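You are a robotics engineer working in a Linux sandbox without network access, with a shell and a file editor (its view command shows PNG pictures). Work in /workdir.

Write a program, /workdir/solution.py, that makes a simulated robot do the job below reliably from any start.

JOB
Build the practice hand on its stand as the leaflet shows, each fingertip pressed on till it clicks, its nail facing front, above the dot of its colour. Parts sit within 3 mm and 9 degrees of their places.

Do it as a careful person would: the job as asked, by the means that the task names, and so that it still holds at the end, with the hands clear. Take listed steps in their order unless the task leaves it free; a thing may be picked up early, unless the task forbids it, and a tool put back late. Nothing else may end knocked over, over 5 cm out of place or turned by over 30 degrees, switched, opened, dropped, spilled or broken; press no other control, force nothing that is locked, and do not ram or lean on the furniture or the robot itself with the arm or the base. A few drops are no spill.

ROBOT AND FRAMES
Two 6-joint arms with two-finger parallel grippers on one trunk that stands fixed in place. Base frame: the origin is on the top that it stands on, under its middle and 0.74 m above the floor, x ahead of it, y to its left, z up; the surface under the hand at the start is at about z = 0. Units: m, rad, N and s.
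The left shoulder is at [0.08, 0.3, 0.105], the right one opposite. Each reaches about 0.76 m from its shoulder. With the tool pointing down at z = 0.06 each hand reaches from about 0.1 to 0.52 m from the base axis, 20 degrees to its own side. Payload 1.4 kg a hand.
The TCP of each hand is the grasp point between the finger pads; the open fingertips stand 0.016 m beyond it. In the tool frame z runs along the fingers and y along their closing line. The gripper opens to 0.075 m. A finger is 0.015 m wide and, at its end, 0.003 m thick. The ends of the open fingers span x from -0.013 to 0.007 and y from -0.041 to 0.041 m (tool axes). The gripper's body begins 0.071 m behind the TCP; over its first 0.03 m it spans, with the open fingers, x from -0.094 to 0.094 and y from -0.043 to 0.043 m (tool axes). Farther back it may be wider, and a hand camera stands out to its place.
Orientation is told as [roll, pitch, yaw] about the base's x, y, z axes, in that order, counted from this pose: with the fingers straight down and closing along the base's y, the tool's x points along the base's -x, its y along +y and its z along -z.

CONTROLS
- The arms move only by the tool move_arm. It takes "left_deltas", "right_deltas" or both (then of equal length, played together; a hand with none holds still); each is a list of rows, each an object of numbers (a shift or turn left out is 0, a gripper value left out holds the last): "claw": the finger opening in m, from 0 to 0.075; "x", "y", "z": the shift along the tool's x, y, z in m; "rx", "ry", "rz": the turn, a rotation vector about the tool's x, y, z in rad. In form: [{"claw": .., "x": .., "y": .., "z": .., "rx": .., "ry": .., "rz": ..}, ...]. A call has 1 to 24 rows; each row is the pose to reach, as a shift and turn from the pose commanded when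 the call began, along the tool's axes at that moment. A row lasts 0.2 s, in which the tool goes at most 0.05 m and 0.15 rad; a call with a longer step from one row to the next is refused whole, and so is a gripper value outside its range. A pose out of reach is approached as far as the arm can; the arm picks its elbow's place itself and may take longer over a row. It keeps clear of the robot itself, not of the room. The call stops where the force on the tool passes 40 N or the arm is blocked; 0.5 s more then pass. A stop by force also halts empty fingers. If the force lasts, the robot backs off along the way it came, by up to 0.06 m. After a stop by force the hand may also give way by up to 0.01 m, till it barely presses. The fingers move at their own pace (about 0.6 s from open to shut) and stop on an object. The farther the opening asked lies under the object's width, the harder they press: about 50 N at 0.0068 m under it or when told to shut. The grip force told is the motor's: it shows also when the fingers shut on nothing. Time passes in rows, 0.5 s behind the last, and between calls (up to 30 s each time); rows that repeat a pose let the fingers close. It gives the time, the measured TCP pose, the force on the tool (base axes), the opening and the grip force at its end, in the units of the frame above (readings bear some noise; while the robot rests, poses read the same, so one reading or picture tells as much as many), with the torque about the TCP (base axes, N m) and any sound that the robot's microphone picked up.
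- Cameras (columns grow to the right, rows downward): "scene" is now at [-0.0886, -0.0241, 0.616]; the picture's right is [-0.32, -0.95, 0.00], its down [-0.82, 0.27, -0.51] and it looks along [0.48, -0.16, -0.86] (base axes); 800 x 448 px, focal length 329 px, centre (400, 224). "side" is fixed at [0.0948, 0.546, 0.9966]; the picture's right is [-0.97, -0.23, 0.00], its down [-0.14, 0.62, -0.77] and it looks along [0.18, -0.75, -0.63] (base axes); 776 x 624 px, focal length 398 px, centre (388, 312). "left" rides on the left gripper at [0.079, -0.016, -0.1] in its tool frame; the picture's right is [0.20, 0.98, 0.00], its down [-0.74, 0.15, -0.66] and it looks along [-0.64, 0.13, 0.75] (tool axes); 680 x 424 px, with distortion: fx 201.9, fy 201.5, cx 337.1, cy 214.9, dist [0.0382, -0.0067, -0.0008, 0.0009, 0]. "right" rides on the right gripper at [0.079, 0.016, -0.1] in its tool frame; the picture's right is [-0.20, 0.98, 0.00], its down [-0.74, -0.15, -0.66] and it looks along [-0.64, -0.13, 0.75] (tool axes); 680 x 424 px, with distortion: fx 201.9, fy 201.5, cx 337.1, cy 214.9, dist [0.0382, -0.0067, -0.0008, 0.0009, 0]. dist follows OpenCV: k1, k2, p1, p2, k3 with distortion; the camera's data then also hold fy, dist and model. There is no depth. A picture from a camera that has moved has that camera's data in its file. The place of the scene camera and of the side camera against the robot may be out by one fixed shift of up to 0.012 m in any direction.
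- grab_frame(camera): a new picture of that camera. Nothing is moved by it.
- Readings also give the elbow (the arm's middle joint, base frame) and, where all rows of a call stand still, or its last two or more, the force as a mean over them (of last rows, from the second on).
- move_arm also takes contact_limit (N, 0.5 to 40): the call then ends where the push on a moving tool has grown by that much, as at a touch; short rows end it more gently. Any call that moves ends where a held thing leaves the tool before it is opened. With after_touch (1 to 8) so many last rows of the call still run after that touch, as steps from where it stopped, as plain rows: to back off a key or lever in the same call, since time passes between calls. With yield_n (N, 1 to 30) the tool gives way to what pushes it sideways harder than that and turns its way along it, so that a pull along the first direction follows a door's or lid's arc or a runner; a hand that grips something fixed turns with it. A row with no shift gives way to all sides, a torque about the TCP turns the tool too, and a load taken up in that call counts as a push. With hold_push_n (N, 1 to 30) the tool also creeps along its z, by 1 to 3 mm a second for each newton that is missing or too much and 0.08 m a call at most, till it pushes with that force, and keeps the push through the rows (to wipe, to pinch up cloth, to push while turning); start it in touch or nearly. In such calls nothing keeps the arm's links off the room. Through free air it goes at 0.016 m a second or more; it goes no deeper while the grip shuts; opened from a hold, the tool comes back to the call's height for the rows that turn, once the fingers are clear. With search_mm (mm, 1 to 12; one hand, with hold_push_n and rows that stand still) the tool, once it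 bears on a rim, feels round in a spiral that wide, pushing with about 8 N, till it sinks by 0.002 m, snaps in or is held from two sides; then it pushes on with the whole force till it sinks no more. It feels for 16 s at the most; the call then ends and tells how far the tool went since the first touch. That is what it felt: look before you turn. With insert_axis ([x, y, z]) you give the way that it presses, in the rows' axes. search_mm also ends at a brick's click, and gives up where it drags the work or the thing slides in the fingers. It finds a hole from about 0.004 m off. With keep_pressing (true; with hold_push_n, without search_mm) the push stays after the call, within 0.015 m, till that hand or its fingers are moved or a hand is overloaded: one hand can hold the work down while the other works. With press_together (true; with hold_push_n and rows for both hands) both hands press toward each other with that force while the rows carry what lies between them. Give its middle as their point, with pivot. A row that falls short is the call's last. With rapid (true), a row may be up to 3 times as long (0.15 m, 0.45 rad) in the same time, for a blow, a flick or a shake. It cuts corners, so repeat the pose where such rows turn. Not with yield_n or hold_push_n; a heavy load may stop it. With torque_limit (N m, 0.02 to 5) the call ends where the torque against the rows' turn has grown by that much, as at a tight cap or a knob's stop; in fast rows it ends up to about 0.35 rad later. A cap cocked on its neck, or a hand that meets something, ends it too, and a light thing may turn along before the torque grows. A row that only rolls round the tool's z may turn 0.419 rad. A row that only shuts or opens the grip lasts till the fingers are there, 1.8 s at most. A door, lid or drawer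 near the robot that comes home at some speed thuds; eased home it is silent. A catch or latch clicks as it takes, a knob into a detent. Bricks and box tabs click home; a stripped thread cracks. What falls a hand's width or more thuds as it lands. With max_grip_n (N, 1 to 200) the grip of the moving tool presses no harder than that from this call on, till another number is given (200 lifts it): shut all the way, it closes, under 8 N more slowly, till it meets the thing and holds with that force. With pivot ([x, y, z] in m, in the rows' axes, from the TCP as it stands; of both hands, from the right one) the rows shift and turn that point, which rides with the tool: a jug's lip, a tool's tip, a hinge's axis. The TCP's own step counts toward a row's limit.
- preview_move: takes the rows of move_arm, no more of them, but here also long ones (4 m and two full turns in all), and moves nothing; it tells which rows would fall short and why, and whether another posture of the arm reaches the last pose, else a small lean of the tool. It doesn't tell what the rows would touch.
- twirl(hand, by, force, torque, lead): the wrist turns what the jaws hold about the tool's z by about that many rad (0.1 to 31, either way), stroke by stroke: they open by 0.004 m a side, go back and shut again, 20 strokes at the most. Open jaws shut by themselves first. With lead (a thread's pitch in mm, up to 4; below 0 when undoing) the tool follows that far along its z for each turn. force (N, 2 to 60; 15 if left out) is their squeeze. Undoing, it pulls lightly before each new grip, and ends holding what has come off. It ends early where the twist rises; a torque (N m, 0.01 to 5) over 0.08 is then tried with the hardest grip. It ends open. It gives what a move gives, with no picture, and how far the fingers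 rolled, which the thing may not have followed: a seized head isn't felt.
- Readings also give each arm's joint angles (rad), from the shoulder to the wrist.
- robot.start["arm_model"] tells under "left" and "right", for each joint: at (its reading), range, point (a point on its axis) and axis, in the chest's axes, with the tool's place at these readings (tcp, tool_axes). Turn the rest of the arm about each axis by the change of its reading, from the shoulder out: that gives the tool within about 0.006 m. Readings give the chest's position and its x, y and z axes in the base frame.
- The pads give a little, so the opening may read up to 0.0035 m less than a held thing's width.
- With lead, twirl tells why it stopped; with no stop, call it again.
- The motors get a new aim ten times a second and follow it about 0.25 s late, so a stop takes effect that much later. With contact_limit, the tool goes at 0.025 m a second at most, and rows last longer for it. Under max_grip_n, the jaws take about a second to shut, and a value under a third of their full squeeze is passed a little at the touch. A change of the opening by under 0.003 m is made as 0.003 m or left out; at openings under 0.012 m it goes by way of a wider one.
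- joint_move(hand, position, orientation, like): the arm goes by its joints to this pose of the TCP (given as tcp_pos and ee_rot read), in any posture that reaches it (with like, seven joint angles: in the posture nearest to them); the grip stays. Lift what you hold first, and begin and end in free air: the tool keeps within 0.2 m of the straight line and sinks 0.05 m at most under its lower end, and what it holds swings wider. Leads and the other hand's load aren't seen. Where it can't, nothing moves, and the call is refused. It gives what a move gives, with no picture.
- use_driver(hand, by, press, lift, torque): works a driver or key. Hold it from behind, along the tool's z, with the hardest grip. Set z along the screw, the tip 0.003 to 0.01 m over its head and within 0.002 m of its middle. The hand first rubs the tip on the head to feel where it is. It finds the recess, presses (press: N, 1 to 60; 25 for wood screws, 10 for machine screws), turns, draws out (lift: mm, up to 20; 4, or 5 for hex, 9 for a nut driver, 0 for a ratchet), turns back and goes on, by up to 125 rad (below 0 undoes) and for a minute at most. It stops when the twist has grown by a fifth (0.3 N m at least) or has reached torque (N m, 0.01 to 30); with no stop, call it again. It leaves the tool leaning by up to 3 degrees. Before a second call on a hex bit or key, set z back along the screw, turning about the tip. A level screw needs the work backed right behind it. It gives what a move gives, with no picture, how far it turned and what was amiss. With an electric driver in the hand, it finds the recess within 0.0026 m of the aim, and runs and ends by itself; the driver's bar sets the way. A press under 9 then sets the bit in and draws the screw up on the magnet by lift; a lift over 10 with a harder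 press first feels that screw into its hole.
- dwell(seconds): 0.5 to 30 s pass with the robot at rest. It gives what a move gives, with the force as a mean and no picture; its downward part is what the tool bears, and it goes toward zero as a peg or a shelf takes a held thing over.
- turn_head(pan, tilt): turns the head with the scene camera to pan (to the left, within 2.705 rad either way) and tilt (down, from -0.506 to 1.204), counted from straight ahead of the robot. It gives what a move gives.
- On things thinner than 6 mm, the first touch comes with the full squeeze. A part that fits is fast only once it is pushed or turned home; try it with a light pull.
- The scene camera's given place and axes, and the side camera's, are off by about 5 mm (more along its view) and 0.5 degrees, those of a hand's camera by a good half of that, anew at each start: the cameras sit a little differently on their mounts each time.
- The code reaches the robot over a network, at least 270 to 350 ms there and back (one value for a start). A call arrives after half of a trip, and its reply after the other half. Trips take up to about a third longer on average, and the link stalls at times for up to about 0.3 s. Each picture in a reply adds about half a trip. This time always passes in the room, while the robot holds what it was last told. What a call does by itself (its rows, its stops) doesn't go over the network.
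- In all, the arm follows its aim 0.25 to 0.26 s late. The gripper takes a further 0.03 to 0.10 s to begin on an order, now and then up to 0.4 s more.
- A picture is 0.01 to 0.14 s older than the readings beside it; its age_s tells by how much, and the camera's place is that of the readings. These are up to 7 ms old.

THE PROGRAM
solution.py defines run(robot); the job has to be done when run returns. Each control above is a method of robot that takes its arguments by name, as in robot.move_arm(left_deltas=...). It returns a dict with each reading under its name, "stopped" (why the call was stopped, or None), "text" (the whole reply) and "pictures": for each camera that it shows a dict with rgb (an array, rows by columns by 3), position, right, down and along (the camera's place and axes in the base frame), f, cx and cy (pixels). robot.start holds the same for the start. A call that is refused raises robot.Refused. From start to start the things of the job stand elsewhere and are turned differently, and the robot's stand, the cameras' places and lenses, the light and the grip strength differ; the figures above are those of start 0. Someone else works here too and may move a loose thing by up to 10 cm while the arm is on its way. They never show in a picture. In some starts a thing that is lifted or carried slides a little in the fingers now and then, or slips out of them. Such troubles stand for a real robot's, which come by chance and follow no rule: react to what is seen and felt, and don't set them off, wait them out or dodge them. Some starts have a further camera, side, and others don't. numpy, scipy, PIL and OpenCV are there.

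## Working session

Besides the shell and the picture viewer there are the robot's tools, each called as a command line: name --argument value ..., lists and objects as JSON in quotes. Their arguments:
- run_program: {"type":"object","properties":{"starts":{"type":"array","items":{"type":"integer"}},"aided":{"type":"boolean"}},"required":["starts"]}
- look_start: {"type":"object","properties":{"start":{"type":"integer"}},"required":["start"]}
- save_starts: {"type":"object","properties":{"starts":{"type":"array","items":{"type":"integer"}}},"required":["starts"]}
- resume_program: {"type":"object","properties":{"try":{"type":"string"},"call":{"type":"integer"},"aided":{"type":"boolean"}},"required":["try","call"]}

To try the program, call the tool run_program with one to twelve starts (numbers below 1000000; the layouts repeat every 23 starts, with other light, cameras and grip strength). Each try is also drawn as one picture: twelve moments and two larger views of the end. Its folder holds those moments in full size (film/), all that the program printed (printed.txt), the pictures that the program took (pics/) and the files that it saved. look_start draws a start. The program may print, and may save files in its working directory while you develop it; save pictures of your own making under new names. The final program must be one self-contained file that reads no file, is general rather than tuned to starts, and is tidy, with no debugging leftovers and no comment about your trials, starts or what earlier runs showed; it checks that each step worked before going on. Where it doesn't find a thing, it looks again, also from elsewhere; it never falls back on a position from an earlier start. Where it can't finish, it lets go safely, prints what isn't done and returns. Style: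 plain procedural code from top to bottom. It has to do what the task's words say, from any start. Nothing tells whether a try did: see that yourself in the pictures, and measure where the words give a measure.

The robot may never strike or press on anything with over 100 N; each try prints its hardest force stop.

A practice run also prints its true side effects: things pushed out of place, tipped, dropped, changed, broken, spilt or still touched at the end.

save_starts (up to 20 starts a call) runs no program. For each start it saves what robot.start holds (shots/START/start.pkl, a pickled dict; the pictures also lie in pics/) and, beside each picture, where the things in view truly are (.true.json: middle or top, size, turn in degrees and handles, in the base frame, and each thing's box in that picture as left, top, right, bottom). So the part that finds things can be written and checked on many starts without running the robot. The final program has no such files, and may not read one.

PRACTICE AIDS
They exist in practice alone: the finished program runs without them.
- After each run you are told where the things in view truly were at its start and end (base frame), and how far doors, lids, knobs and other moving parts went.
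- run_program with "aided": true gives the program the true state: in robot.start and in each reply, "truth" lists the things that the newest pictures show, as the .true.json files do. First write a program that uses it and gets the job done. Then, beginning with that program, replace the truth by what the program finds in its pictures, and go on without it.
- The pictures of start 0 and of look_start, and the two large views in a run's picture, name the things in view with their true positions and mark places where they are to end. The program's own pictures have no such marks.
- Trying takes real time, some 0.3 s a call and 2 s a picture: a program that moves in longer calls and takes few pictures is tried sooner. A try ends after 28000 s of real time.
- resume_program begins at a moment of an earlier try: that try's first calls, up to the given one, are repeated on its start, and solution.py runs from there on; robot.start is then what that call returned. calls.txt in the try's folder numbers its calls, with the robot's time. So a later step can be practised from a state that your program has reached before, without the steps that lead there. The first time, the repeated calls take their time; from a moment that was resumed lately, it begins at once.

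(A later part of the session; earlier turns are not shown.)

```bash
cd /workdir; cat src/m_run.py src/j_spots.py
```

```text
# ---------------------------------------------------------------- the job

STEPS = (['wrist'], ['palm'], ['thumb', 'little finger', 'ring finger', 'index finger', 'long finger'],
         ['red tip', 'blue tip', 'teal tip', 'pink tip', 'yellow tip'])


def hand_shots(job):
    """Pictures of the hand on its stand, from its front and its back."""
    stand = where(job, 'stand')
    return close_shots(job, carry(stand, 0.14 * EZ), lambda _: [unit(EZ + side * stand[:3, 1]) for side in (-1, 1)], 0.21)


def overview(job):
    """Pictures of the whole table, from a little elsewhere each time."""
    aside, shots = np.eye(6)[0] * 0.15 * np.sin(2.4 * job['surveys']), []
    job['surveys'] += 1
    for hand in HANDS:
        for q in SURVEYS[hand]:
            swing_to(job, hand, q + aside)
            shots.append(take_shot(job, hand))
        swing_to(job, hand, PARKED[hand])
    return shots


def survey(job):
    """Look over the table, keep what is still where it was, and find everything else."""
    shots = overview(job)
    if job['tried'] and job['tried'][-1][0] not in job['placed']:
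        forget(job, job['tried'][-1][0])
    for name in known(job):
        loosen(job, name, doubt(2, 1, 0, 0) if name in PLATES else doubt(0.5, 1))
    if known(job):
        check_things(job, shots, known(job))
    lost = [name for name in PLATES if name not in known(job)]
    if lost:
        find_plates(job, shots, lost)
        require(set(PLATES) <= set(known(job)), 'the leaflet, the stand or a holder is not seen')
    if set(lost) & set(HOLDERS):
        tell_holders(job, shots)
    doubtful, job['room'] = [name for name in SEATS if name in missing(job) or name in job['placed']], []
    for name in missing(job):
        put(job, name, *expected_place(job, name))
    map_clutter(job, shots)
    if doubtful:
        check_things(job, shots + (hand_shots(job) if job['placed'] else []), doubtful)
    strike_off_lost(job)
    find_loose(job, shots)


def strike_off_lost(job):
    for record in (job['placed'], job['done']):
        record.intersection_update(known(job))


def move_part(job, hand, name, grip, place):
    """Take a part and put it at a place; a tip that already sits on its stud is only pressed on."""
    job['tried'].append((name, grip['tool']))
    grasp(job, hand, name, grip)
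    if name not in job['placed']:
        lift(job, hand, name)
        bring(job, hand, name, place)
    if place['final']:
        job['arms'][hand]['haven'] = place
        job['placed'].add(name)
        if name in TIPS:
            press(job, hand, name)
        job['done'].add(name)
    let_go(job, hand, name, place)


def build(job):
    """Do what is left of the leaflet's steps."""
    for step in STEPS:
        for _ in range(5 * len(step)):
            left = [name for name in step if name not in job['done']]
            plans = ((name, plan_moves(job, name)) for name in left if name in known(job))
            name, moves = next((each for each in plans if each[1]), (None, None))
            if moves:
                move_part(job, moves[0][0], name, *moves[0][1:])
            else:
                break
        left = [name for name in step if name not in job['done']]
        require(not left, 'the ' + ', '.join(left) + ' cannot be found or reached')


def clear_hands(job):
    """Empty both hands and park them."""
    for hand in HANDS:
        if job['arms'][hand]['holds']:
            put_back(job, hand)
        if job['surveys']:
            park(job, hand)
        else:
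            take_aim(job, hand)
            rise(job, hand)
            swing_to(job, hand, PARKED[hand])


def work(job):
    """Take up the job from how things stand, and check the finished hand."""
    clear_hands(job)
    survey(job)
    build(job)
    check_things(job, hand_shots(job), list(SEATS))
    strike_off_lost(job)
    require(job['done'].issuperset(SEATS), 'a part is no longer in its place')
    clear_hands(job)


def run(robot):
    job = new_job(robot)
    if any(attempt(work, job) for _ in range(10)):
        print('The practice hand is built.')
    else:
        attempt(clear_hands, job)
        print('Not done: ' + (', '.join(name for name in SEATS if name not in job['done']) or 'parking the arms') + '.')


# ---------------------------------------------------------------- finding parts that lie about

def unexplained(job, view):
    """How much each pixel looks like a part that is not known yet; nan where a known thing could look the same."""
    add_known(job, view)
    nails = np.max([view['like'][colour] for colour, _ in TIPS.values()], 0) * ~grown(view['colour'] == PURPLE, 3)
    masked = grown(np.isin(view['colour'], (WHITE, *HUES)), 3) | (view['free'] == 0)
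    return np.where(masked, np.float32('nan'), np.maximum(view['like'][SKIN], nails))


def find_spots(job, shots):
    """Lumps within reach at which the pictures agree on a part's colours, the surest first."""
    grid = np.array([level_grid((0.3, 0), 0.9, 0.005, z)[:, 90:280] for z in (0.012, 0.028, 0.045, 0.065, 0.085)])
    votes = np.zeros((2,) + grid.shape[:-1], np.float32)
    for view in revisit(job, shots):
        image = unexplained(job, view)
        seen = seen_at(view, grid, np.where(np.isnan(image), image, cv2.dilate(np.nan_to_num(image), np.ones((3, 3), np.uint8))))
        weight = ramp(norm(grid - view['camera'][:3, 3]), 0.9, 0.5) * ~np.isnan(seen)
        votes += [weight * np.nan_to_num(seen), weight]
    reached = np.min([norm(grid - FOOT[hand][:3, 3]) for hand in HANDS], 0) < 0.72
    share, spots = reached * votes[0] / (votes[1] + 1), []
    while share.max() > 0.45:
        at = np.unravel_index(share.argmax(), share.shape)
        labels = ndimage.label(share > 0.8 * share[at], np.ones((3, 3, 3)))[0]
        lump = grid[labels == labels[at]]
        middle = lump.mean(0)
        spots.append(dict(middle=middle, radius=np.clip(norm(lump - middle).max(), 0.02, 0.08), share=share[at]))
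        share[norm((grid - middle)[..., :2]) < spots[-1]['radius'] + 0.02] = 0
    return spots


def tangent_planes(view, image, spot):
    """Planes through the camera (outward normal, offset, weight) that touch the blob which a view shows at a spot."""
    local = carry(inverse(view['camera']), spot['middle'])
    uv, reach = pixels(view, local), spot['radius'] / max(local[2], 0.05) * view['f'][0]
    labels, count = ndimage.label(grown(np.nan_to_num(image) > 0.4, 1))
    v, u = np.nonzero(np.nan_to_num(image) > 0.4)
    votes = np.bincount(labels[v, u], norm(np.c_[u, v] - uv) < 0.8 * reach, count + 1)
    blob = np.c_[u, v][votes[labels[v, u]] > max(0.2 * votes.max(), 6)]
    if not len(blob):
        return np.zeros((0, 5))
    angles = np.arange(0, 360, 22.5) * DEG
    ways = np.c_[np.cos(angles), np.sin(angles)]
    touch = blob[(blob @ ways.T).argmax(0)]
    rays = rays_at(view, touch + 0.5 * ways)
    normals = unit(np.c_[ways, -(ways * rays[:, :2]).sum(1)]) @ view['camera'][:3, :3].T
    free = ~grown(np.isnan(image), 2)[touch[:, 1], touch[:, 0]]
    return np.c_[normals, normals @ view['camera'][:3, 3], np.full(len(ways), 1 / (0.0008 + 0.005 * norm(local)))][free]


def touching_poses(name, planes, ground, turns):
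    """For each turn of a part, the place at which it best touches the planes and the ground, and the misfit."""
    coloured, whole = (SHAPES[name][key].astype(np.float32) for key in ('coloured', 'hull'))
    normals, weights = np.vstack([planes[:, :3], -EZ]), np.r_[planes[:, 4], 1 / 0.001]
    reach = [(normal @ turns).astype(np.float32) @ points.T for normal, points in zip(normals, [coloured] * len(planes) + [whole])]
    left, weight = np.r_[planes[:, 3], -ground] - np.array([each.max(1) for each in reach]).T, np.ones((len(turns), 1))
    for _ in range(3):
        weighted = (weight * weights ** 2)[..., None] * normals
        places = np.linalg.solve(weighted.transpose(0, 2, 1) @ normals + np.eye(3), weighted.transpose(0, 2, 1) @ left[..., None])[..., 0]
        errors = (left - places @ normals.T) * weights
        weight = 1 / (1 + errors ** 2 / 4)
    return places, np.log1p(errors ** 2 / 4).mean(1)


def guesses_for(job, name, planes, ground):
    """The different poses in which a part fits best between the planes, as (misfit, name, pose)."""
    random = job['random']
    turns = Rotation.from_quat(random.normal(size=(5000, 4))).as_matrix()
    for spread in (0.12, 0.04):
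        best = turns[touching_poses(name, planes, ground, turns)[1].argsort()[:300]]
        turns = np.vstack([best, np.repeat(best, 9, 0) @ Rotation.from_rotvec(random.normal(0, spread, (2700, 3))).as_matrix()])
    places, misfits = touching_poses(name, planes, ground, turns)
    guesses = []
    while len(guesses) < 12 and np.isfinite(misfits.min()):
        k = misfits.argmin()
        guesses.append((misfits[k], name, pose(turns[k], places[k])))
        for T in alike(name, guesses[-1][2]):
            misfits[np.einsum('nij,ij->n', turns, T[:3, :3]) > 1 + 2 * np.cos(28 * DEG)] = np.inf
    return guesses


def close_shots(job, target, sides, least=0.12):
    """Pictures of a target from these sides, by the hand that gets nearest."""
    def nearest(hand, side):
        tried = ((distance, viewpoint(job, hand, target, distance, side)) for distance in least + np.array([0, 0.03, 0.06, 0.1, 0.15, 0.21, 0.28]))
        return next((each for each in tried if each[1] is not None), (1, None))

    ways = {hand: [nearest(hand, side) for side in sides(unit((FOOT[hand][:3, 3] - target) * [1, 1, 0]))] for hand in HANDS}
    hand, shots = min(HANDS, key=lambda hand: sum(distance for distance, _ in ways[hand])), []
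    for _, q in ways[hand]:
        if q is not None and attempt(travel, job, hand, q):
            shots.append(take_shot(job, hand))
    return shots


def settle(job, name):
    """A loose part rests on the ground, and is plumb if it stands."""
    rows = slice(2, 5 if is_upright(name, where(job, name)) else 3)
    loosen(job, name, doubt(0, 0, tilt=6) * (rows.stop == 5))
    for _ in range(2):
        T = where(job, name)
        error = np.r_[0, 0, -height_of(job, name, T), np.cross(T[:3, 2], EZ)]
        correct(job, slopes_of(job, name, shift(*T[:3, 3]))[rows], error[rows], np.diag(doubt(0.5, 0.6)[rows] ** 2))


def identify(job, spot, shots):
    """Find out which of the missing parts lies at a spot, and how."""
    planes = [np.zeros((0, 5))]
    for view in revisit(job, shots):
        fit_view(job, view, tries=3)
        planes.append(tangent_planes(view, unexplained(job, view), spot))
    planes = np.vstack(planes)
    if len(planes) < 20:
        return None
    guesses = [each for name in missing(job) for each in guesses_for(job, name, planes, ground_at(job, spot['middle']))]
    guesses.sort(key=lambda each: each[0])
    guesses = [(name, None, T) for misfit, name, T in guesses[:24] if misfit < 1.5 * guesses[0][0] + 0.1]
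    shares, poses = try_guesses(job, shots, guesses, doubt(2.5, 9))
    if shares.max() < 0.42:
        return None
    name = guesses[shares.argmax()][0]
    put(job, name, None, poses[shares.argmax()], doubt(2, 3))
    if is_upright(name, where(job, name)):
        settle(job, name)
    return name


def missing(job):
    return [name for name in SEATS if name not in known(job)]


def find_loose(job, shots):
    """Have a close look at each lump of the parts' colours, till no part is missing."""
    seen, guard = [], [post(*where(job, 'stand')[:2, 3], 0, 0.25, 0.07)] * bool(job['tried'])
    while missing(job) and len(seen) < 10:
        spots = find_spots(job, shots)
        job['room'] = guard + [post(*spot['middle'][:2], 0, 0.04 + spot['radius'], spot['radius']) for spot in spots if spot['share'] > 0.6]
        fresh = [spot for spot in spots if all(norm(spot['middle'] - place) > 0.015 for place in seen)]
        if not fresh:
            break
        seen.append(fresh[0]['middle'])
        close = close_shots(job, seen[-1], lambda home: [EZ] + [unit(EZ + turn(EZ * angle) @ home) for angle in (1.2, 0, -1.2)])
        name = identify(job, fresh[0], close)
        if name in FINGERS:
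            T = where(job, name)
            ends = [unit(end * T[:3, 2] + 0.45 * EZ) for end in (1, -1) if end * T[2, 2] > -0.5]
            find_roll(job, close + close_shots(job, T[:3, 3], lambda _: ends), name)
    job['room'] = job['room'][len(guard):] * bool(missing(job))


def map_clutter(job, shots):
    """Map how high the dark and the strongly coloured things reach that are no part of the job."""
    levels = np.array([0.025, 0.05, 0.08, 0.11, 0.14, 0.18])
    grid = np.array([level_grid((0, 0), 50 * CELL, CELL, z) for z in levels])
    votes = np.zeros((2,) + grid.shape[:-1])
    for view in revisit(job, shots):
        add_known(job, view)
        foreign = ((view['like'][WHITE] < -4.5) | (view['depth'] > 0.4)) & (view['like'][SKIN] < 0.2)
        seen = seen_at(view, grid, (foreign & (view['colour'] < 0)).astype(np.float32))
        votes += [seen > 0.5, seen <= 0.5]
    robot = [norm((grid - foot[:3, 3])[..., :2]) for foot in (np.eye(4), *FOOT.values())]
    filled = np.cumprod((votes[0] > 1) & (votes[1] < 0.3 * votes[0]) & (np.min(robot, 0) > 0.13), 0)
    job['clutter'] = (filled * levels[:, None, None]).max(0).astype(np.float32)
    for drop in (0.01, 0.04, 0.08):
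        job['clutter'] = np.maximum(job['clutter'], cv2.dilate(job['clutter'], np.ones((3, 3), np.uint8)) - drop)
```

```bash
cd /workdir; cat src/f_track.py
```

```text
# ---------------------------------------------------------------- what is known, and how well

OFFSETS, FOOTING, MOUNTING, DRIFT = (slice(k, k + 6) for k in range(0, 24, 6))
ARM_DOUBT = np.array([12, 6, 10, 25, 28, 36, 6, 3, 2, 3, 3, 0, 2.5, 1.5, 4, 3, 3, 3, 0.8, 0.7, 0.7, 1.5, 1.5, 1.5]) * 0.001
EDGE_BIAS = 0.25
IN_SOCKET = doubt(0.3, 1.5, tilt=0.9, height=0.25)


def new_job(robot):
    job = dict(robot=robot, arms={}, things={}, room=[], clutter=np.zeros((1, 1), np.float32), random=np.random.default_rng(0), clicks=0,
               placed=set(), done=set(), surveys=0, tried=[])
    for k, hand in enumerate(HANDS):
        job['arms'][hand] = dict(at=slice(24 * k, 24 * k + 24), fix=np.zeros(24), way=np.zeros(6), lag=np.array([-PLAY, PLAY]),
                                 effort=np.zeros(6), aim=None, aim_known=False, last_look=None, tints=[], holds=None, refused=[])
    for k, name in enumerate(SHAPES):
        job['things'][name] = dict(at=slice(48 + 6 * k, 54 + 6 * k), on=None, pose=None)
    job['cov'] = np.diag(np.r_[ARM_DOUBT, ARM_DOUBT, np.zeros(6 * len(SHAPES))] ** 2)
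    note(job, robot.start)
    return job


def note(job, reading):
    job['reading'] = reading
    job['clicks'] += any(line.startswith('heard') and ('snap' in line or 'click' in line) for line in reading['text'].split('\n'))
    for hand, arm in job['arms'].items():
        arm['read'] = backward(FOOT[hand], read_tool(reading, hand))
        arm['sag'] = sag(arm['read'], arm['effort'])
        arm['gap'] = reading[hand + '_finger_gap']


def foot_of(job, hand):
    return nudged(FOOT[hand], FOOT_LEAN + job['arms'][hand]['fix'][FOOTING])


def misreading(arm):
    return arm['fix'][OFFSETS] + arm['fix'][DRIFT]


def joints_of(job, hand):
    """The angles at which the links truly stand."""
    arm = job['arms'][hand]
    return arm['read'] + arm['sag'] - BACKLASH * arm['way'] + misreading(arm)


def mount_of(job, hand):
    return nudged(MOUNT[hand], job['arms'][hand]['fix'][MOUNTING])


def where(job, name):
    """The pose of a thing or a tool in the base frame."""
    if name is None:
        return np.eye(4)
    if name in HANDS:
        return forward(foot_of(job, name), joints_of(job, name))
    return where(job, job['things'][name]['on']) @ job['things'][name]['pose']


def camera_of(job, hand):
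    return where(job, hand) @ mount_of(job, hand)


def slopes_of(job, name, T):
    """How pose T, which rides on a thing or a tool, is nudged by each of the unknowns."""
    slopes = np.zeros((6, len(job['cov'])))
    if name in HANDS:
        foot, own = foot_of(job, name), slopes[:, job['arms'][name]['at']]
        own[:, OFFSETS] = own[:, DRIFT] = joint_slopes(foot, joints_of(job, name), T)
        own[:, FOOTING] = swing(foot, T)
    elif name is not None:
        slopes = slopes_of(job, job['things'][name]['on'], T)
        slopes[:, job['things'][name]['at']] = swing(where(job, name), T)
    return slopes


def slopes_in_camera(job, hand, name):
    T = where(job, name)
    slopes = slopes_of(job, name, T) - slopes_of(job, hand, T)
    slopes[:, job['arms'][hand]['at']][:, MOUNTING] -= swing(camera_of(job, hand), T)
    return slopes


def put(job, name, on, T, spread):
    """Take a thing to be at T on another one (None: in the base frame), whatever was known of it before."""
    thing = job['things'][name]
    thing.update(on=on, pose=T, seat=T, play=spread)
    job['cov'][thing['at']] = job['cov'][:, thing['at']] = 0
    loosen(job, name, spread)


def forget(job, name):
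    put(job, name, None, None, np.zeros(6))


def loosen(job, name, spread):
    at = job['things'][name]['at']
    job['cov'][at, at] += np.diag(spread ** 2)


def fade(job, at, kept, spread):
    """Keep only a share of what is known of some unknowns; the rest of their spread comes anew."""
    job['cov'][at] *= kept
    job['cov'][:, at] *= kept
    job['cov'][at, at] += np.diag((1 - kept ** 2) * spread ** 2)


def shake(job, name, kept=0.8):
    """A touch may have moved a part within the play of its socket, and also all that it stands on."""
    while name in SEATS and job['things'][name]['seat'] is not None:
        thing = job['things'][name]
        thing['pose'] = nudged(thing['seat'], kept * offset(thing['seat'], thing['pose']))
        fade(job, thing['at'], kept, thing['play'])
        name = thing['on']
    if name in PLATES:
        loosen(job, name, doubt(0.3, 0.2, 0, 0))


def hand_over(job, name, on):
    """From now on the thing rides on another one, or on a tool; it stays where it is."""
    thing, T = job['things'][name], where(job, name)
    change = np.eye(len(job['cov']))
    change[thing['at']] = slopes_of(job, name, T) - slopes_of(job, on, T)
    job['cov'] = change @ job['cov'] @ change.T
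    thing.update(on=on, pose=inverse(where(job, on)) @ T, seat=None)


def known(job):
    return [name for name, thing in job['things'].items() if thing['pose'] is not None]


def snapshot(job):
    return {hand: job['arms'][hand]['fix'] for hand in HANDS}, {name: job['things'][name]['pose'] for name in known(job)}


def restore(job, saved, change):
    for hand, fix in saved[0].items():
        job['arms'][hand]['fix'] = fix + change[job['arms'][hand]['at']]
    for name, T in saved[1].items():
        job['things'][name]['pose'] = nudged(T, change[job['things'][name]['at']])


def scene_in_camera(job, hand):
    """The known things, then the hand's own gripper, each with its pose in the camera's frame."""
    tool = inverse(mount_of(job, hand))
    world = tool @ inverse(where(job, hand))
    jaws = [(JAWS[side], tool @ shift(0, side * job['arms'][hand]['gap'] / 2, 0)) for side in (-1, 1)]
    return [(SHAPES[name], world @ where(job, name)) for name in known(job)] + jaws + [(GRIPPER, tool)]


def nearest_steps(line, expected, width):
    """Of each outline point's colour steps the one that suits best near the expected place, and its weight."""
    weight = line['suit'] * np.exp(-0.5 * ((line['steps'] - expected[:, None]) / width) ** 2)
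    best = weight.argmax(1)[:, None]
    return np.take_along_axis(line['steps'], best, 1)[:, 0], np.take_along_axis(weight, best, 1)[:, 0]


def trace(view, placed, k, width):
    """The outline of placed shape k with the colour steps found near it; None if too little of it shows."""
    shape, T = placed[k]
    size = shape['radius'] / max(norm(carry(T, shape['centre'])), 0.05) * view['f'][0]
    line = outline(view, placed, k, np.clip(size / 14, 1.2, 5) * (1.5 if width > 2 else 1))
    if len(line['uv']) < 8:
        return None
    line['steps'], line['suit'] = edge_profiles(view, line, int(2 * width + 2))
    line['slopes'] = pixel_slopes(view, T, line)
    return line


def backing(view, placed, k):
    """How many points of a placed shape's outline a view shows, and how many of them it bears out."""
    line = trace(view, placed, k, 1.2)
    return (0, 0) if line is None else (len(line['uv']), nearest_steps(line, np.zeros(len(line['uv'])), 1.2)[1].sum())


def share_of(counts):
    return counts[..., 1] / (counts[..., 0] + 10)


def fit_round(job, view, slopes, widths, change):
    """One round of matching outlines to a picture: the new change of the unknowns, its gain and the outlines."""
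    placed, order = scene_in_camera(job, view['hand']), known(job)
    lines = {name: trace(view, placed, order.index(name), width) for name, width in widths.items()}
    lines = {name: line for name, line in lines.items() if line is not None}
    if not lines:
        return change, 0 * job['cov'], lines
    A = np.vstack([slopes[name] for name in lines])
    spread, better = job['cov'] @ A.T, change
    for _ in range(3):
        firmness, pull = np.zeros((len(A), len(A))), np.zeros(len(A))
        for k, (name, line) in enumerate(lines.items()):
            J, at = line['slopes'], slice(6 * k, 6 * k + 6)
            step, weight = nearest_steps(line, J @ slopes[name] @ (better - change), widths[name])
            line['weight'], line['support'] = weight, weight.mean()
            weight = weight * ramp(weight.mean(), 0.12, 0.3) / widths[name] ** 2
            unbiased = weight[:, None] * (J - weight @ J / (weight.sum() + EDGE_BIAS ** -2))
            H = unbiased.T @ J
            blur = np.linalg.inv(np.eye(6) + H @ SHAPES[name]['blur'])
            firmness[at, at], pull[at] = blur @ H, blur @ unbiased.T @ step
        gain = spread @ np.linalg.inv(np.eye(len(A)) + firmness @ A @ spread)
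        better = gain @ (pull + firmness @ A @ change)
    return better, gain @ firmness @ spread.T, lines


def fit_view(job, view, names=None, tries=1):
    """Correct what is known by the outlines in a picture, and note in the view what support they found."""
    hand, order = view['hand'], known(job)
    placed, slopes, spreads = scene_in_camera(job, hand), {}, {}
    for name in order if names is None else names:
        shape, T = placed[order.index(name)]
        points = carry(T, shape['bulk'][::5])
        if norm(points).min() < 0.6 and (in_picture(view, pixels(view, points)) & (points[:, 2] > 0.02)).any():
            slopes[name] = slopes_in_camera(job, hand, name)
            spread = np.sqrt(np.diag(slopes[name] @ job['cov'] @ slopes[name].T))
            spreads[name] = norm([spread[:3].max(), spread[3:5].max() * shape['radius'], 0.0008]) / max(norm(points).mean(), 0.08) * view['f'][0]
    saved, results = snapshot(job), []
    rounds = int(np.clip(2.5 + 2 * np.log(max([1, *spreads.values()])), 2, 7))
    for attempt in range(tries):
        change = job['random'].multivariate_normal(np.zeros(len(job['cov'])), job['cov'] * (attempt > 0), method='eigh', check_valid='ignore')
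        for k in range(rounds):
            restore(job, saved, change)
            widths = {name: np.clip(1.2 + 1.3 * spread, 0.8, 12) ** (1 - k / (rounds - 1)) * 0.8 ** (k / (rounds - 1)) for name, spread in spreads.items()}
            change, gained, lines = fit_round(job, view, slopes, widths, change)
        results.append((sum(line['weight'].sum() for line in lines.values()), change, gained, lines))
    _, change, gained, lines = max(results, key=lambda result: result[0])
    restore(job, saved, change)
    job['cov'] = job['cov'] - (gained + gained.T) / 2
    view.update(lines=lines, camera=camera_of(job, hand))


def correct(job, slopes, error, noise):
    """Correct what is known by one measurement."""
    gain = job['cov'] @ slopes.T @ np.linalg.inv(slopes @ job['cov'] @ slopes.T + noise)
    restore(job, snapshot(job), gain @ error)
    gained = gain @ slopes @ job['cov']
    job['cov'] = job['cov'] - (gained + gained.T) / 2


def stance(job, hand):
    return {key: job['arms'][hand][key] for key in ('read', 'sag', 'way', 'gap')}


def take_shot(job, hand):
    """A picture of a hand's camera, taken with the arm at rest, and how the arm stood."""
    for _ in range(3):
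        picture = job['robot'].grab_frame(camera=hand)['pictures'][hand]
        if norm(offset(read_tool(job['reading'], hand) @ MOUNT[hand], camera_as_told(picture))[3:]) < 0.006:
            break
        note(job, job['robot'].dwell(seconds=0.5))
    job['arms'][hand]['tints'].append(table_tint(picture))
    return dict(hand=hand, picture=picture, stance=stance(job, hand))


def drift(job):
    """What the readings were last off by holds the less, the farther the arms have gone since."""
    for arm in job['arms'].values():
        kept = np.exp(-0.05 - norm(arm['read'] - arm['last_look']) / 0.4) if arm['last_look'] is not None else 0
        fade(job, slice(arm['at'].start + DRIFT.start, arm['at'].stop), kept, ARM_DOUBT[DRIFT])
        arm.update(fix=np.r_[arm['fix'][:DRIFT.start], kept * arm['fix'][DRIFT]], last_look=arm['read'])


def view_of(job, shot):
    drift(job)
    hand = shot['hand']
    return dict(prepare(shot['picture'], np.median(job['arms'][hand]['tints'], 0)), hand=hand, shot=shot, camera=camera_of(job, hand))


def revisit(job, shots):
    """Go through earlier pictures, each with its arm as it stood then."""
    now = {hand: stance(job, hand) for hand in HANDS}
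    try:
        for shot in shots:
            job['arms'][shot['hand']].update(shot['stance'])
            yield view_of(job, shot)
    finally:
        for hand in HANDS:
            job['arms'][hand].update(now[hand])


def look(job, hand, names=None, tries=1):
    view = view_of(job, take_shot(job, hand))
    fit_view(job, view, names, tries)
    return view


def support(view, name):
    """The share of a thing's outline that a view bore out; 1 if too little of it shows to tell."""
    line = view['lines'].get(name)
    return 1.0 if line is None or len(line['uv']) < 25 else line['weight'].mean()


def fork_of(job):
    return dict(job, **deepcopy({key: job[key] for key in ('arms', 'things', 'cov')}))


def try_guesses(job, shots, guesses, spread, colour=None):
    """Fit each guess (name, what it rides on, pose) to the pictures; gives the shares of outline borne out, and the poses."""
    forks = [fork_of(job) for _ in guesses]
    for fork, guess in zip(forks, guesses):
        put(fork, *guess, spread)
    for _ in range(2):
        counts = np.zeros((len(forks), 2))
        for view in revisit(job, shots):
            for fork, (name, _, _), count in zip(forks, guesses, counts):
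                fork['arms'][view['hand']].update(stance(job, view['hand']))
                drift(fork)
                fit_view(fork, view, [name])
                for line in view['lines'].values():
                    weight = line['weight'] if colour is None else line['weight'][line['inner'] == colour]
                    count += len(weight), weight.sum()
    return share_of(counts), [fork['things'][name]['pose'] for fork, (name, _, _) in zip(forks, guesses)]


def find_roll(job, shots, name):
    """A finger is nearly round, so its turn about itself is told by its steel ends alone."""
    thing, angles = job['things'][name], np.arange(-90, 90, 6) * DEG
    shares, _ = try_guesses(job, shots, [(name, thing['on'], thing['pose'] @ spin(EZ, angle)) for angle in angles], doubt(1, 0.2, tilt=2), STEEL)
    shares = ndimage.gaussian_filter1d(shares, 1.2, mode='wrap')
    peak = np.angle(np.exp(2j * angles) @ np.maximum(shares - 0.6 * shares.max() - 0.4 * shares.min(), 0) ** 2) / 2
    thing['pose'] = thing['pose'] @ spin(EZ, peak)


def stir(job, name, frame, spread):
    """Let a thing have moved, by a spread that is given in the axes of a frame."""
    at, change = job['things'][name]['at'], swing(frame, where(job, name)) * spread
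    job['cov'][at, at] += change @ change.T


def search_near(job, view, name, frame, spread):
    """See whether a picture bears a thing out clearly better a little way from where it is taken to be."""
    fork, trial = fork_of(job), dict(view)
    stir(fork, name, frame, spread)
    fit_view(fork, trial, [name], 14)
    if name in trial['lines'] and len(trial['lines'][name]['uv']) > 25:
        before, after = (np.array([len(each['lines'][name]['uv']), each['lines'][name]['weight'].sum()]) for each in (view, trial))
        if share_of(after) > 1.12 * share_of(before) + 1.1 / np.sqrt(after[0]):
            job['things'][name]['pose'] = fork['things'][name]['pose']
            stir(job, name, frame, spread / 3)
            return True
    return False
```

```bash
cd /workdir; cat src/j_find.py src/d_view.py; sed -n 100,140p src/h_move.py; cat xl.py; cat t16.py; cat old/stub_full.py; cat ed.py
```

```text
# ---------------------------------------------------------------- finding things

SURVEYS = {hand: [np.array([swivel * SIDE[hand], -0.1, 1.3, 1.5, 0.55 * side * SIDE[hand], -1.95 * side * SIDE[hand]])
                  for swivel, side in ((1.3, 1), (0.6, 1), (-0.1, 1), (-0.75, 1), (-0.5, -1), (0.4, -1))] for hand in HANDS}


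def rise(job, hand):
    """Lift the tool straight up, to above everything on the table."""
    now, q = where(job, hand), joints_of(job, hand)
    across = turn(EZ * q[0])[:, 1]
    height = np.linspace(0, max(0.34 - now[2, 3], 0), 12)[1:]
    follow(job, hand, backward(foot_of(job, hand), np.array([pose(turn(-across * 3.6 * h) @ now[:3, :3], now[:3, 3] + h * EZ) for h in height])))


def swing_to(job, hand, goal):
    """Go from one high posture to another, with the jaws kept up on the way."""
    path = between(joints_of(job, hand), goal, 0.04)[1:]
    path[:-1, 3] = np.minimum(path[:-1, 3], 1.1 + 0.25 * abs(path[:-1, 5]))
    follow(job, hand, path)


def viewpoint(job, hand, target, distance, side):
    """Joint angles that show the target to the hand's camera from about that side (a unit vector); None if there are none."""
    random, count = job['random'], 1200
    back = unit(side + random.normal(0, 0.15, (count, 3)))
    ray = unit(np.c_[random.uniform(-0.5, 0.5, count), random.uniform(-0.55, 0, count), np.ones(count)])

    def axes(z, other):
        x = unit(np.cross(other, z))
        return np.stack([x, np.cross(z, x), z], -1)

    cameras = np.tile(np.eye(4), (count, 1, 1))
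    cameras[:, :3, :3] = axes(-back, random.normal(size=(count, 3))) @ axes(ray, EY).transpose(0, 2, 1)
    cameras[:, :3, 3] = target + distance * back
    q = backward(foot_of(job, hand), cameras @ inverse(mount_of(job, hand)))
    room = room_for(job, hand, q, job['arms'][hand]['gap'], load_of(job, hand), surroundings(job, hand))
    cost = 2 * norm(back - side) + norm((q - joints_of(job, hand)) * JOINT_REACH) + 0.5 * norm(ray - unit(EZ - 0.25 * EY))
    return q[np.where(room > FREE, cost, np.inf).argmin()] if (room > FREE).any() else None


# ---------------------------------------------------------------- pictures

SKIN, GREY, PURPLE, WHITE, DARK, RED, PINK, YELLOW, TEAL, BLUE, HOLE, STEEL = range(12)
HUES = {SKIN: (-35, 24, 0.06, 0.16), RED: (7, 17, 0.4, 0.7), PINK: (28, 19, 0.15, 0.35), YELLOW: (-82, 22, 0.25, 0.6),
        TEAL: (178, 25, 0.2, 0.5), BLUE: (127, 25, 0.3, 0.55)}


def ramp(x, low, high):
    return np.clip((x - low) / (high - low), 0, 1)


def table_tint(picture):
    """The colour cast of a camera, from the bright surfaces in its picture."""
    rgb = picture['rgb'][8:230:4, ::4].reshape(-1, 3) + 4.0
    rgb = rgb[rgb[:, 1] >= np.percentile(rgb[:, 1], 60)]
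    return np.median(rgb / rgb[:, 1:2], 0)


def prepare(picture, tint):
    """The picture without distortion and colour cast, with a map of likeness for each colour."""
    f = np.array([picture['f'], picture.get('fy', picture['f'])])
    centre = np.array([picture['cx'], picture['cy']]) - 0.5
    K = np.array([[f[0], 0, centre[0]], [0, f[1], centre[1]], [0, 0, 1]])
    h, w = picture['rgb'].shape[:2]
    u, v = cv2.initUndistortRectifyMap(K, np.array(picture.get('dist', np.zeros(5)), float), None, K, (w, h), cv2.CV_32FC1)
    rgb = cv2.remap((picture['rgb'] + np.float32(4)) / tint.astype(np.float32), u, v, cv2.INTER_CUBIC, borderMode=cv2.BORDER_REPLICATE)
    rgb = np.maximum(rgb, 1) / np.percentile(rgb[:h // 2:3, ::3, 1], 90)
    red, green, blue = np.log(cv2.GaussianBlur(rgb, (0, 0), 0.6)).transpose(2, 0, 1)
    depth, hue = cv2.cartToPolar(red - green, blue - green, angleInDegrees=True)
    like = {c: ramp(abs((hue - middle + 180) % 360 - 180), width, width / 2) * ramp(depth, low, high)
            for c, (middle, width, low, high) in HUES.items()}
    like.update(dict.fromkeys((GREY, PURPLE, DARK, HOLE), -4 * green))
    like.update({WHITE: 4 * green, STEEL: -like[SKIN]})
    valid = np.minimum(np.minimum(u, w - 1 - u), np.minimum(v - 2, h - 1 - v))
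    return dict(rgb=rgb, like=like, valid=valid, f=f, centre=centre, hue=hue, depth=depth)
    count = int(max(norm(way) / step, norm(about) / (6 * step))) + 1
    return backward(foot_of(job, hand), np.array([pose(now[:3, :3] @ turn(about * t), now[:3, 3] + way * t) for t in np.arange(1, count + 1) / count]))


def trim(job, hand, riding, goal, allowed, times=4, drift=np.zeros(6)):
    """Bring a pose that rides on the tool to the goal by turning few joints, since each one stops a little off.
    Where it stands too high, it is counted on to drift by so much for each metre as it comes down."""
    scale = (np.eye(6) + np.outer(drift, np.eye(6)[2])) / allowed[:, None]
    for _ in range(times):
        q, T = joints_of(job, hand), where(job, hand) @ riding
        error, slopes = scale @ offset(T, goal), scale @ joint_slopes(foot_of(job, hand), q, T)
        best, least, scatter = np.zeros(6), error @ error - 1, ((0.7 * sticking(q) * slopes) ** 2).sum(0)
        for joints in JOINT_SETS[1:]:
            change = np.zeros(6)
            change[joints] = np.linalg.lstsq(slopes[:, joints], error, rcond=None)[0]
            left = norm(error - slopes @ change) ** 2 + scatter[joints].sum() + (norm(change) / 0.05) ** 2
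            if left < least:
                best, least = change, left
        if not best.any():
            return
        follow(job, hand, [q + best])


def bear(job, hand, riding, steps):
    """Push with a point that rides on the tool: each step is a pose for it and a force and torque in its axes."""
    arm, foot, aims = job['arms'][hand], foot_of(job, hand), []
    for T, wrench in steps:
        q, above = backward(foot, np.array([T, T @ shift(0, 0, 0.004)]) @ inverse(riding))
        require(np.isfinite([q, above]).all(), 'a pose is out of reach')
        arm.update(effort=joint_slopes(foot, q, T).T @ wrench, way=np.sign(q - above))
        aims.append(q - misreading(arm) - sag(q, arm['effort']) + BACKLASH * arm['way'] + lag_of(arm, np.clip((q - above) / 0.003, -1, 1), q) + arm['effort'] / STIFFNESS)
    send(job, hand, aims)


def relax(job, hand):
    """Stop pushing, and leave the links where they are."""
    arm = job['arms'][hand]
    read = arm['read'] + arm['sag'] - sag(arm['read'])
    arm['effort'] = np.zeros(6)
    send(job, hand, [read + lag_of(arm, 0, read)] * 2)
"experiment helpers: logging wrappers"
import sys; sys.path.insert(0,'/workdir')
exec(open('/workdir/dv.py').read())
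import truth as TR
NV=[0]; CALLS=[0]; T0=time.process_time()
class Spy:
    def __init__(s,r): s.r=r; s.start=r.start; s.Refused=r.Refused; s.lastpic=None; s.truth=None
    def __getattr__(s,k):
        f=getattr(s.r,k)
        def g(**a):
            CALLS[0]+=1; r=f(**a)
            if k=='grab_frame': s.lastpic=r['pictures'][a['camera']]; s.truth=r.get('truth')
            else:
                extra=[l for l in r['text'].split('\n') if l and not l.startswith(('left_','right_','chest','clock','head','right joints allow','left joints allow','stops so far'))]
                if extra or r['stopped']: print('   ! call',CALLS[0],k,r['stopped'],extra)
            return r
        return g
def state(job): return deepcopy({k:v for k,v in job.items() if k not in('robot','reading')})
def mm(v): return ' '.join('%.1f'%(x*1e3) for x in v)
def short(n): return n[:3]+n[5:6].strip()
def jpg(p): return dict(p,rgb=cv2.imencode('.png',p['rgb'])[1])
def terr(job,name):
    "error of a held part against the truth, relative to a plate in view"
    T=job['robot'].truth or []
    for ref in('stand','finger holder','palm holder'):
        r=[t for t in T if TN.get(t['name'])==ref]; c=[t for t in T if TN.get(t['name'])==name or TN.get(t['name'])=='finger' and name in('ring finger','index finger')]
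        if r and c:
            P=where(job,ref); H=SHAPES[name]['hull']; mid=(H.min(0)+H.max(0))/2; est=carry(inverse(P)@where(job,name),mid)
            if norm(est[:2])>.17: continue
            Q=pose(turn(EZ*r[0]['yaw']*DEG),[*r[0]['centre'][:2],PLATES[ref]*MM]); t=min(c,key=lambda t:norm(carry(inverse(Q),np.array(t['centre']))-est))
            R=(inverse(P)@where(job,name))[:3,:3]; yaw=(np.arctan2(R[1,0],R[0,0])/DEG-(t['yaw']-r[0]['yaw'])+90)%180-90
            return ' ERR %s tilt %.0f/%d yaw %.0f'%(mm(est-carry(inverse(Q),np.array(t['centre']))),np.arccos(R[2,2])/DEG,t['tilt'],yaw)
    return ''
_look=look
def look(job,hand,names=None,tries=1,tag=''):
    before={n:inverse(camera_of(job,hand))@where(job,n) for n in known(job)}; pre=state(job)
    v=_look(job,hand,names,tries); NV[0]+=1; os.makedirs('views',exist_ok=True)
    held=job['arms'][hand]['holds']; f=sys._getframe(1)
    tag=tag or (f.f_back.f_code.co_name+'?' if f.f_code.co_name in('make_sure','check_hold') else f.f_code.co_name)
    print('  look',NV[0],tag,' '.join('%s %.0f'%(short(n),100*x['support']) for n,x in v['lines'].items() if len(x['uv'])>25),'' if held is None else '| '+mm(offset(before[held],inverse(v['camera'])@where(job,held)))+terr(job,held))
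    cv2.imwrite('views/%03d.jpg'%NV[0],draw(v,v['lines'],3,(200,70,280,220),'%d %s'%(NV[0],tag)))
    pickle.dump(dict(pic=jpg(job['robot'].lastpic),state=state(job),pre=pre,hand=hand,tag=tag),open('views/%03d.pkl'%NV[0],'wb'))
    return v
def checkpoint(job,name,**more):
    pickle.dump((state(job),more),open(f'cp_{name}.pkl','wb')); 
def resume(robot,path):
    job,more=pickle.load(open(path,'rb')); job['robot']=Spy(robot); note(job,robot.start if 'right_tcp_pos' in robot.start else robot.dwell(seconds=.5)); return job,more
def desc(G): return 't%.0f p%.0f'%(np.degrees(np.arctan2((-G[2,0]),-G[2,2])),np.degrees(np.arctan2(-G[0,1],G[1,1])))
def pdesc(p): return 'SEAT' if p['final'] else str(p['on'])[:1]+('sock' if p['socket'] else 'up' if p['seat'][2,2]>.9 else 'lie')
def F(job,h):
    r=job['reading']; return np.array(r.get(h+'_mean force',r[h+'_wrist_force']))
def FT(job,h): return 'F '+' '.join('%.0f'%x for x in F(job,h))+' gap %.1f'%(job['arms'][h]['gap']*1e3)
def start_of(robot): return int(os.getcwd().split('start')[-1])
def wrap(name,after):
    f=globals()[name]
    def g(*a,**k):
        c=CALLS[0]; r=f(*a,**k); after(r,CALLS[0]-c,*a,**k); return r
    g.__name__=name; globals()[name]=g
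def cpu(): return 'cpu %.0f call %d'%(time.process_time()-T0,CALLS[0])
wrap('trim',lambda r,c,job,h,rid,goal,*a,**k:print('    trim',c,mm(offset(goal,where(job,h)@rid))))
wrap('land',lambda r,c,job,h,n,on,S,depth,play,aside=np.zeros(3):print('   land',mm(aside[:2]),':',mm(misfit(job,n,on,S)-np.eye(6)[2]*depth),FT(job,h)))
wrap('push',lambda r,c,job,h,n,on,S,st:print('   push','wiggle %g'%st[0][2] if len(st)>8 else '%.1f %gN'%(st[-1][0]*1e3,st[-1][1]),':',mm(r),FT(job,h)))
wrap('let_go',lambda r,c,job,h,n,pl:print('RESULT',n,pdesc(pl),n in job['done'],mm(offset(SEATS[n][1] if pl['final'] else pl['seat'],job['things'][n]['pose'])),cpu()))
wrap('plan_moves',lambda P,c,job,n:print('PLAN',n,' > '.join(h[0].upper()+' '+desc(g['tool'])+' '+pdesc(p) for h,g,p in P)+' %.1f'%P[0][2]['total'] if P else 'NONE',cpu()))
wrap('identify',lambda n,c,job,spot,shots:print('IDENT',n,spot['middle'],len(shots),'' if n is None else 'tilt %.0f'%(np.arccos(where(job,n)[2,2])/DEG),cpu()))
wrap('search_near',lambda r,c,job,v,n,fr,sp:print('   search',n,r))
wrap('check_things',lambda r,c,job,shots,n:print('CHECK missing',missing(job),cpu()))
wrap('grasp',lambda r,c,job,h,n,g:print('   grasped',FT(job,h),'of %.1f'%(g['width']*1e3)))
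def attempt(step,*d):
    try: step(*d)
    except Exception as e:
        import traceback; tb=traceback.extract_tb(e.__traceback__)
        print('TROUBLE',repr(e),'>'.join('%s:%d'%(f.name,f.lineno) for f in tb if f.name not in('g','attempt','require')),cpu()); NT[0]+=1
        if NT[0]>MAXT or 'robot' in type(e).__module__.lower() and 'Refused' not in repr(e): raise SystemExit
        return False
    return True
NT=[0]; MAXT=5
_new_job=new_job
def new_job(robot): return _new_job(Spy(robot))
_mp=move_part
def move_part(job,hand,name,grip,place):
    checkpoint(job,'%d'%CALLS[0],move=(hand,name,grip,place)); _mp(job,hand,name,grip,place)
_ov=overview
def overview(job):
    checkpoint(job,'%d'%CALLS[0]); sh=_ov(job); pickle.dump((state(job),[dict(s,picture=jpg(s['picture'])) for s in sh]),open('survey%d.pkl'%job['surveys'],'wb')); return sh
_press=press
def press(job,hand,name):
    on,S=SEATS[name]; a=misfit(job,name,on,S); fork=dict(job,**deepcopy({k:job[k] for k in('arms','things','cov','random')})); shake(fork,on); look(fork,hand,tag='engaged'); print('   engaged',mm(a),'seen',mm(misfit(fork,name,on,S)))
    _press(job,hand,name)
def logged(main):
    def run(robot):
        out=sys.stdout; sys.stdout=open('log.txt','w',buffering=1)
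        try: main(robot)
        except SystemExit: pass
        except Exception:
            import traceback; traceback.print_exc(file=sys.stdout)
        print('END',cpu()); sys.stdout=out
    return run
exec(open('/workdir/rp.py').read())
ORDER=['wrist','palm','thumb','little finger','ring finger','index finger','long finger','red tip','blue tip','teal tip','pink tip','yellow tip']
def stand_at(job,h,q): job['arms'][h].update(read=q-misreading(job['arms'][h]),sag=0*q,way=0*q)
def desc(G): return 't%.0f p%.0f'%(np.degrees(np.arctan2((-G[2,0]),-G[2,2])),np.degrees(np.arctan2(-G[0,1],G[1,1])))
def pdesc(p): return 'SEAT' if p['final'] else str(p['on'])[:1]+('sock' if p['socket'] else 'up' if p['seat'][2,2]>.9 else 'lie')
def loaded(s):
    job,shots=pickle.load(open(f'st/{s}b.pkl','rb')); TP=true_poses(TR.things(s))
    job.update(tried=[],placed=set(),done=set())
    for h in HANDS: stand_at(job,h,PARKED[h]); job['arms'][h].setdefault('refused',[])
    for n in STORES:
        if job['things'][n]['pose'] is None and n in TP: put(job,n,None,where(job,'stand')@inverse(TP['stand'])@TP[n],doubt(1,1))
    return job
if __name__=='__main__':
  for s in eval(sys.argv[1]):
    job=loaded(s); out=[]; t00=time.time()
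    for n in ORDER:
        t0=time.time(); P=plan_moves(job,n)
        if len(P)!=1 or P[0][2]['total']>3: out.append('   %s%s: '%(n,' (loose %.0f)'%(np.arccos(where(job,n)[2,2])/DEG) if job['things'][n]['on'] is None else '')+(' > '.join(h[0].upper()+' '+desc(g['tool'])+' '+pdesc(p) for h,g,p in P)+' %.1f'%P[0][2]['total'] if P else 'NONE')+' %.0fs'%(time.time()-t0))
        put(job,n,*SEATS[n],IN_SOCKET)
    print(s,'%.0fs'%(time.time()-t00)); print('\n'.join(out),flush=True)
exec(open('/workdir/xl.py').read())
run=logged(run)
def sub(f,a,b):
    f='/workdir/'+f; s=open(f).read(); assert s.count(a)==1,(f,a,s.count(a)); open(f,'w').write(s.replace(a,b))
def cut(f,a,b,new):
    f='/workdir/'+f; s=open(f).read(); i=s.index(a); j=s.index(b,i+1) if b else len(s); open(f,'w').write(s[:i]+new+s[j:])
```

```bash
cd /workdir; cat lg.py; python3 lg.py 044 22 | cut -c1-220 | grep -n "PLAN\|TROUBLE\|RESULT\|IDENT\|CHECK" | head -60; echo; python3 lg.py 044 12 | cut -c1-220 | grep -n "PLAN\|TROUBLE\|RESULT\|IDENT\|CHECK" | head -40
```

```text
"lg.py NNN [start]: compact summary of run logs"
import sys,glob,re
for d in sorted(glob.glob('/workdir/runs/%03d_start%s'%(int(sys.argv[1]),sys.argv[2] if len(sys.argv)>2 else '*')),key=lambda d:int(d.split('start')[-1])):
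    out=[]; cur=None
    for l in open(d+'/log.txt'):
        w=l.split()
        if not w or "['stops so far" in l: continue
        if l.startswith('PLAN'):
            p=l[5:].split(' cpu')[0]; cur=dict(t=p.replace(' finger','').replace(' tip','').replace(' SEAT',''),land=0,wig=0,x=''); out.append(cur)
        elif w[0]=='land' and cur: cur['land']+=1
        elif w[0]=='push' and cur:
            if w[1]=='wiggle': cur['wig']+=1
            elif w[2]!='2N': cur['press']=w[2]+'(%.0f,%.0f)'%(float(w[4]),float(w[5]))
        elif w[0]=='engaged' and cur: cur['x']+=' e%s/%s'%(w[3],w[10])
        elif w[0]=='search' and cur and w[-1]=='True': cur['x']+=' S!'
        elif w[0]=='!' :
            if 'snap' in l and cur: cur['x']+=' snap'
            else: out.append('\n   '+l.strip()[:200]+'\n'); 
        elif w[0] in('TROUBLE','Traceback','Not','END') or 'Error' in w[0]: out.append('\n   '+l.strip()[:260]+'\n')
        elif w[0]=='CHECK': out.append(l.split(' cpu')[0].replace('CHECK missing ','miss').replace("'",''))
        elif w[0]=='IDENT': out.append('ID '+l[6:].split('[')[0]+l.split(']')[1].split(' cpu')[0].replace(' tilt ','/').strip())
        elif w[0]=='The': out.append('BUILT')
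    print('##',d.split('/')[-1],'; '.join(o if isinstance(o,str) else o['t']+(' L%d'%o['land'] if o['land']>1 else '')+(' W%d'%o['wig'] if o['wig'] else '')+o['x']+' '+o.get('press','') for o in out).replace('\n; ','\n   ').replace('; \n','\n').replace(' ;',';').replace('\n   \n','\n').rstrip())
3:   TROUBLE RuntimeError('the move was stopped (stopped in row 6 (right hand): the held thing left the tool; the commanded pose is now the measured one)') work:105>build:81>move_part:82>move_part:63>bring:201>insert:187>c
5:   TROUBLE RuntimeError('a pose is out of reach') work:105>build:81>move_part:82>move_part:63>bring:201>insert:196>follow:81 cpu 78 call 403
6:   TROUBLE RuntimeError('a pose is out of reach') lift:73>follow:81 cpu 78 call 403
7:   TROUBLE RuntimeError('the red tip is not held level over its place') bring:201>insert:190>land:130 cpu 80 call 419
8:   TROUBLE RuntimeError('the red tip is not held level over its place') bring:201>set_down:147>land:130 cpu 81 call 433
9:   TROUBLE RuntimeError('the red tip is not where it was') let_go:228>make_sure:18 cpu 83 call 450

3:   TROUBLE RuntimeError('the move was stopped (stopped in row 6 (right hand): the held thing left the tool; the commanded pose is now the measured one)') work:105>build:81>move_part:82>move_part:63>bring:201>insert:190>s
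5:   TROUBLE RuntimeError('the palm does not go in') work:105>build:81>move_part:82>move_part:63>bring:201>insert:197 cpu 69 call 589
7:   TROUBLE RuntimeError('the palm cannot be found or reached') work:105>build:85 cpu 94 call 680
9:   TROUBLE RuntimeError('the palm cannot be found or reached') work:105>build:85 cpu 108 call 730
11:   TROUBLE RuntimeError('the palm cannot be found or reached') work:105>build:85 cpu 125 call 781
13:   TROUBLE RuntimeError('the palm cannot be found or reached') work:105>build:85 cpu 140 call 830
```

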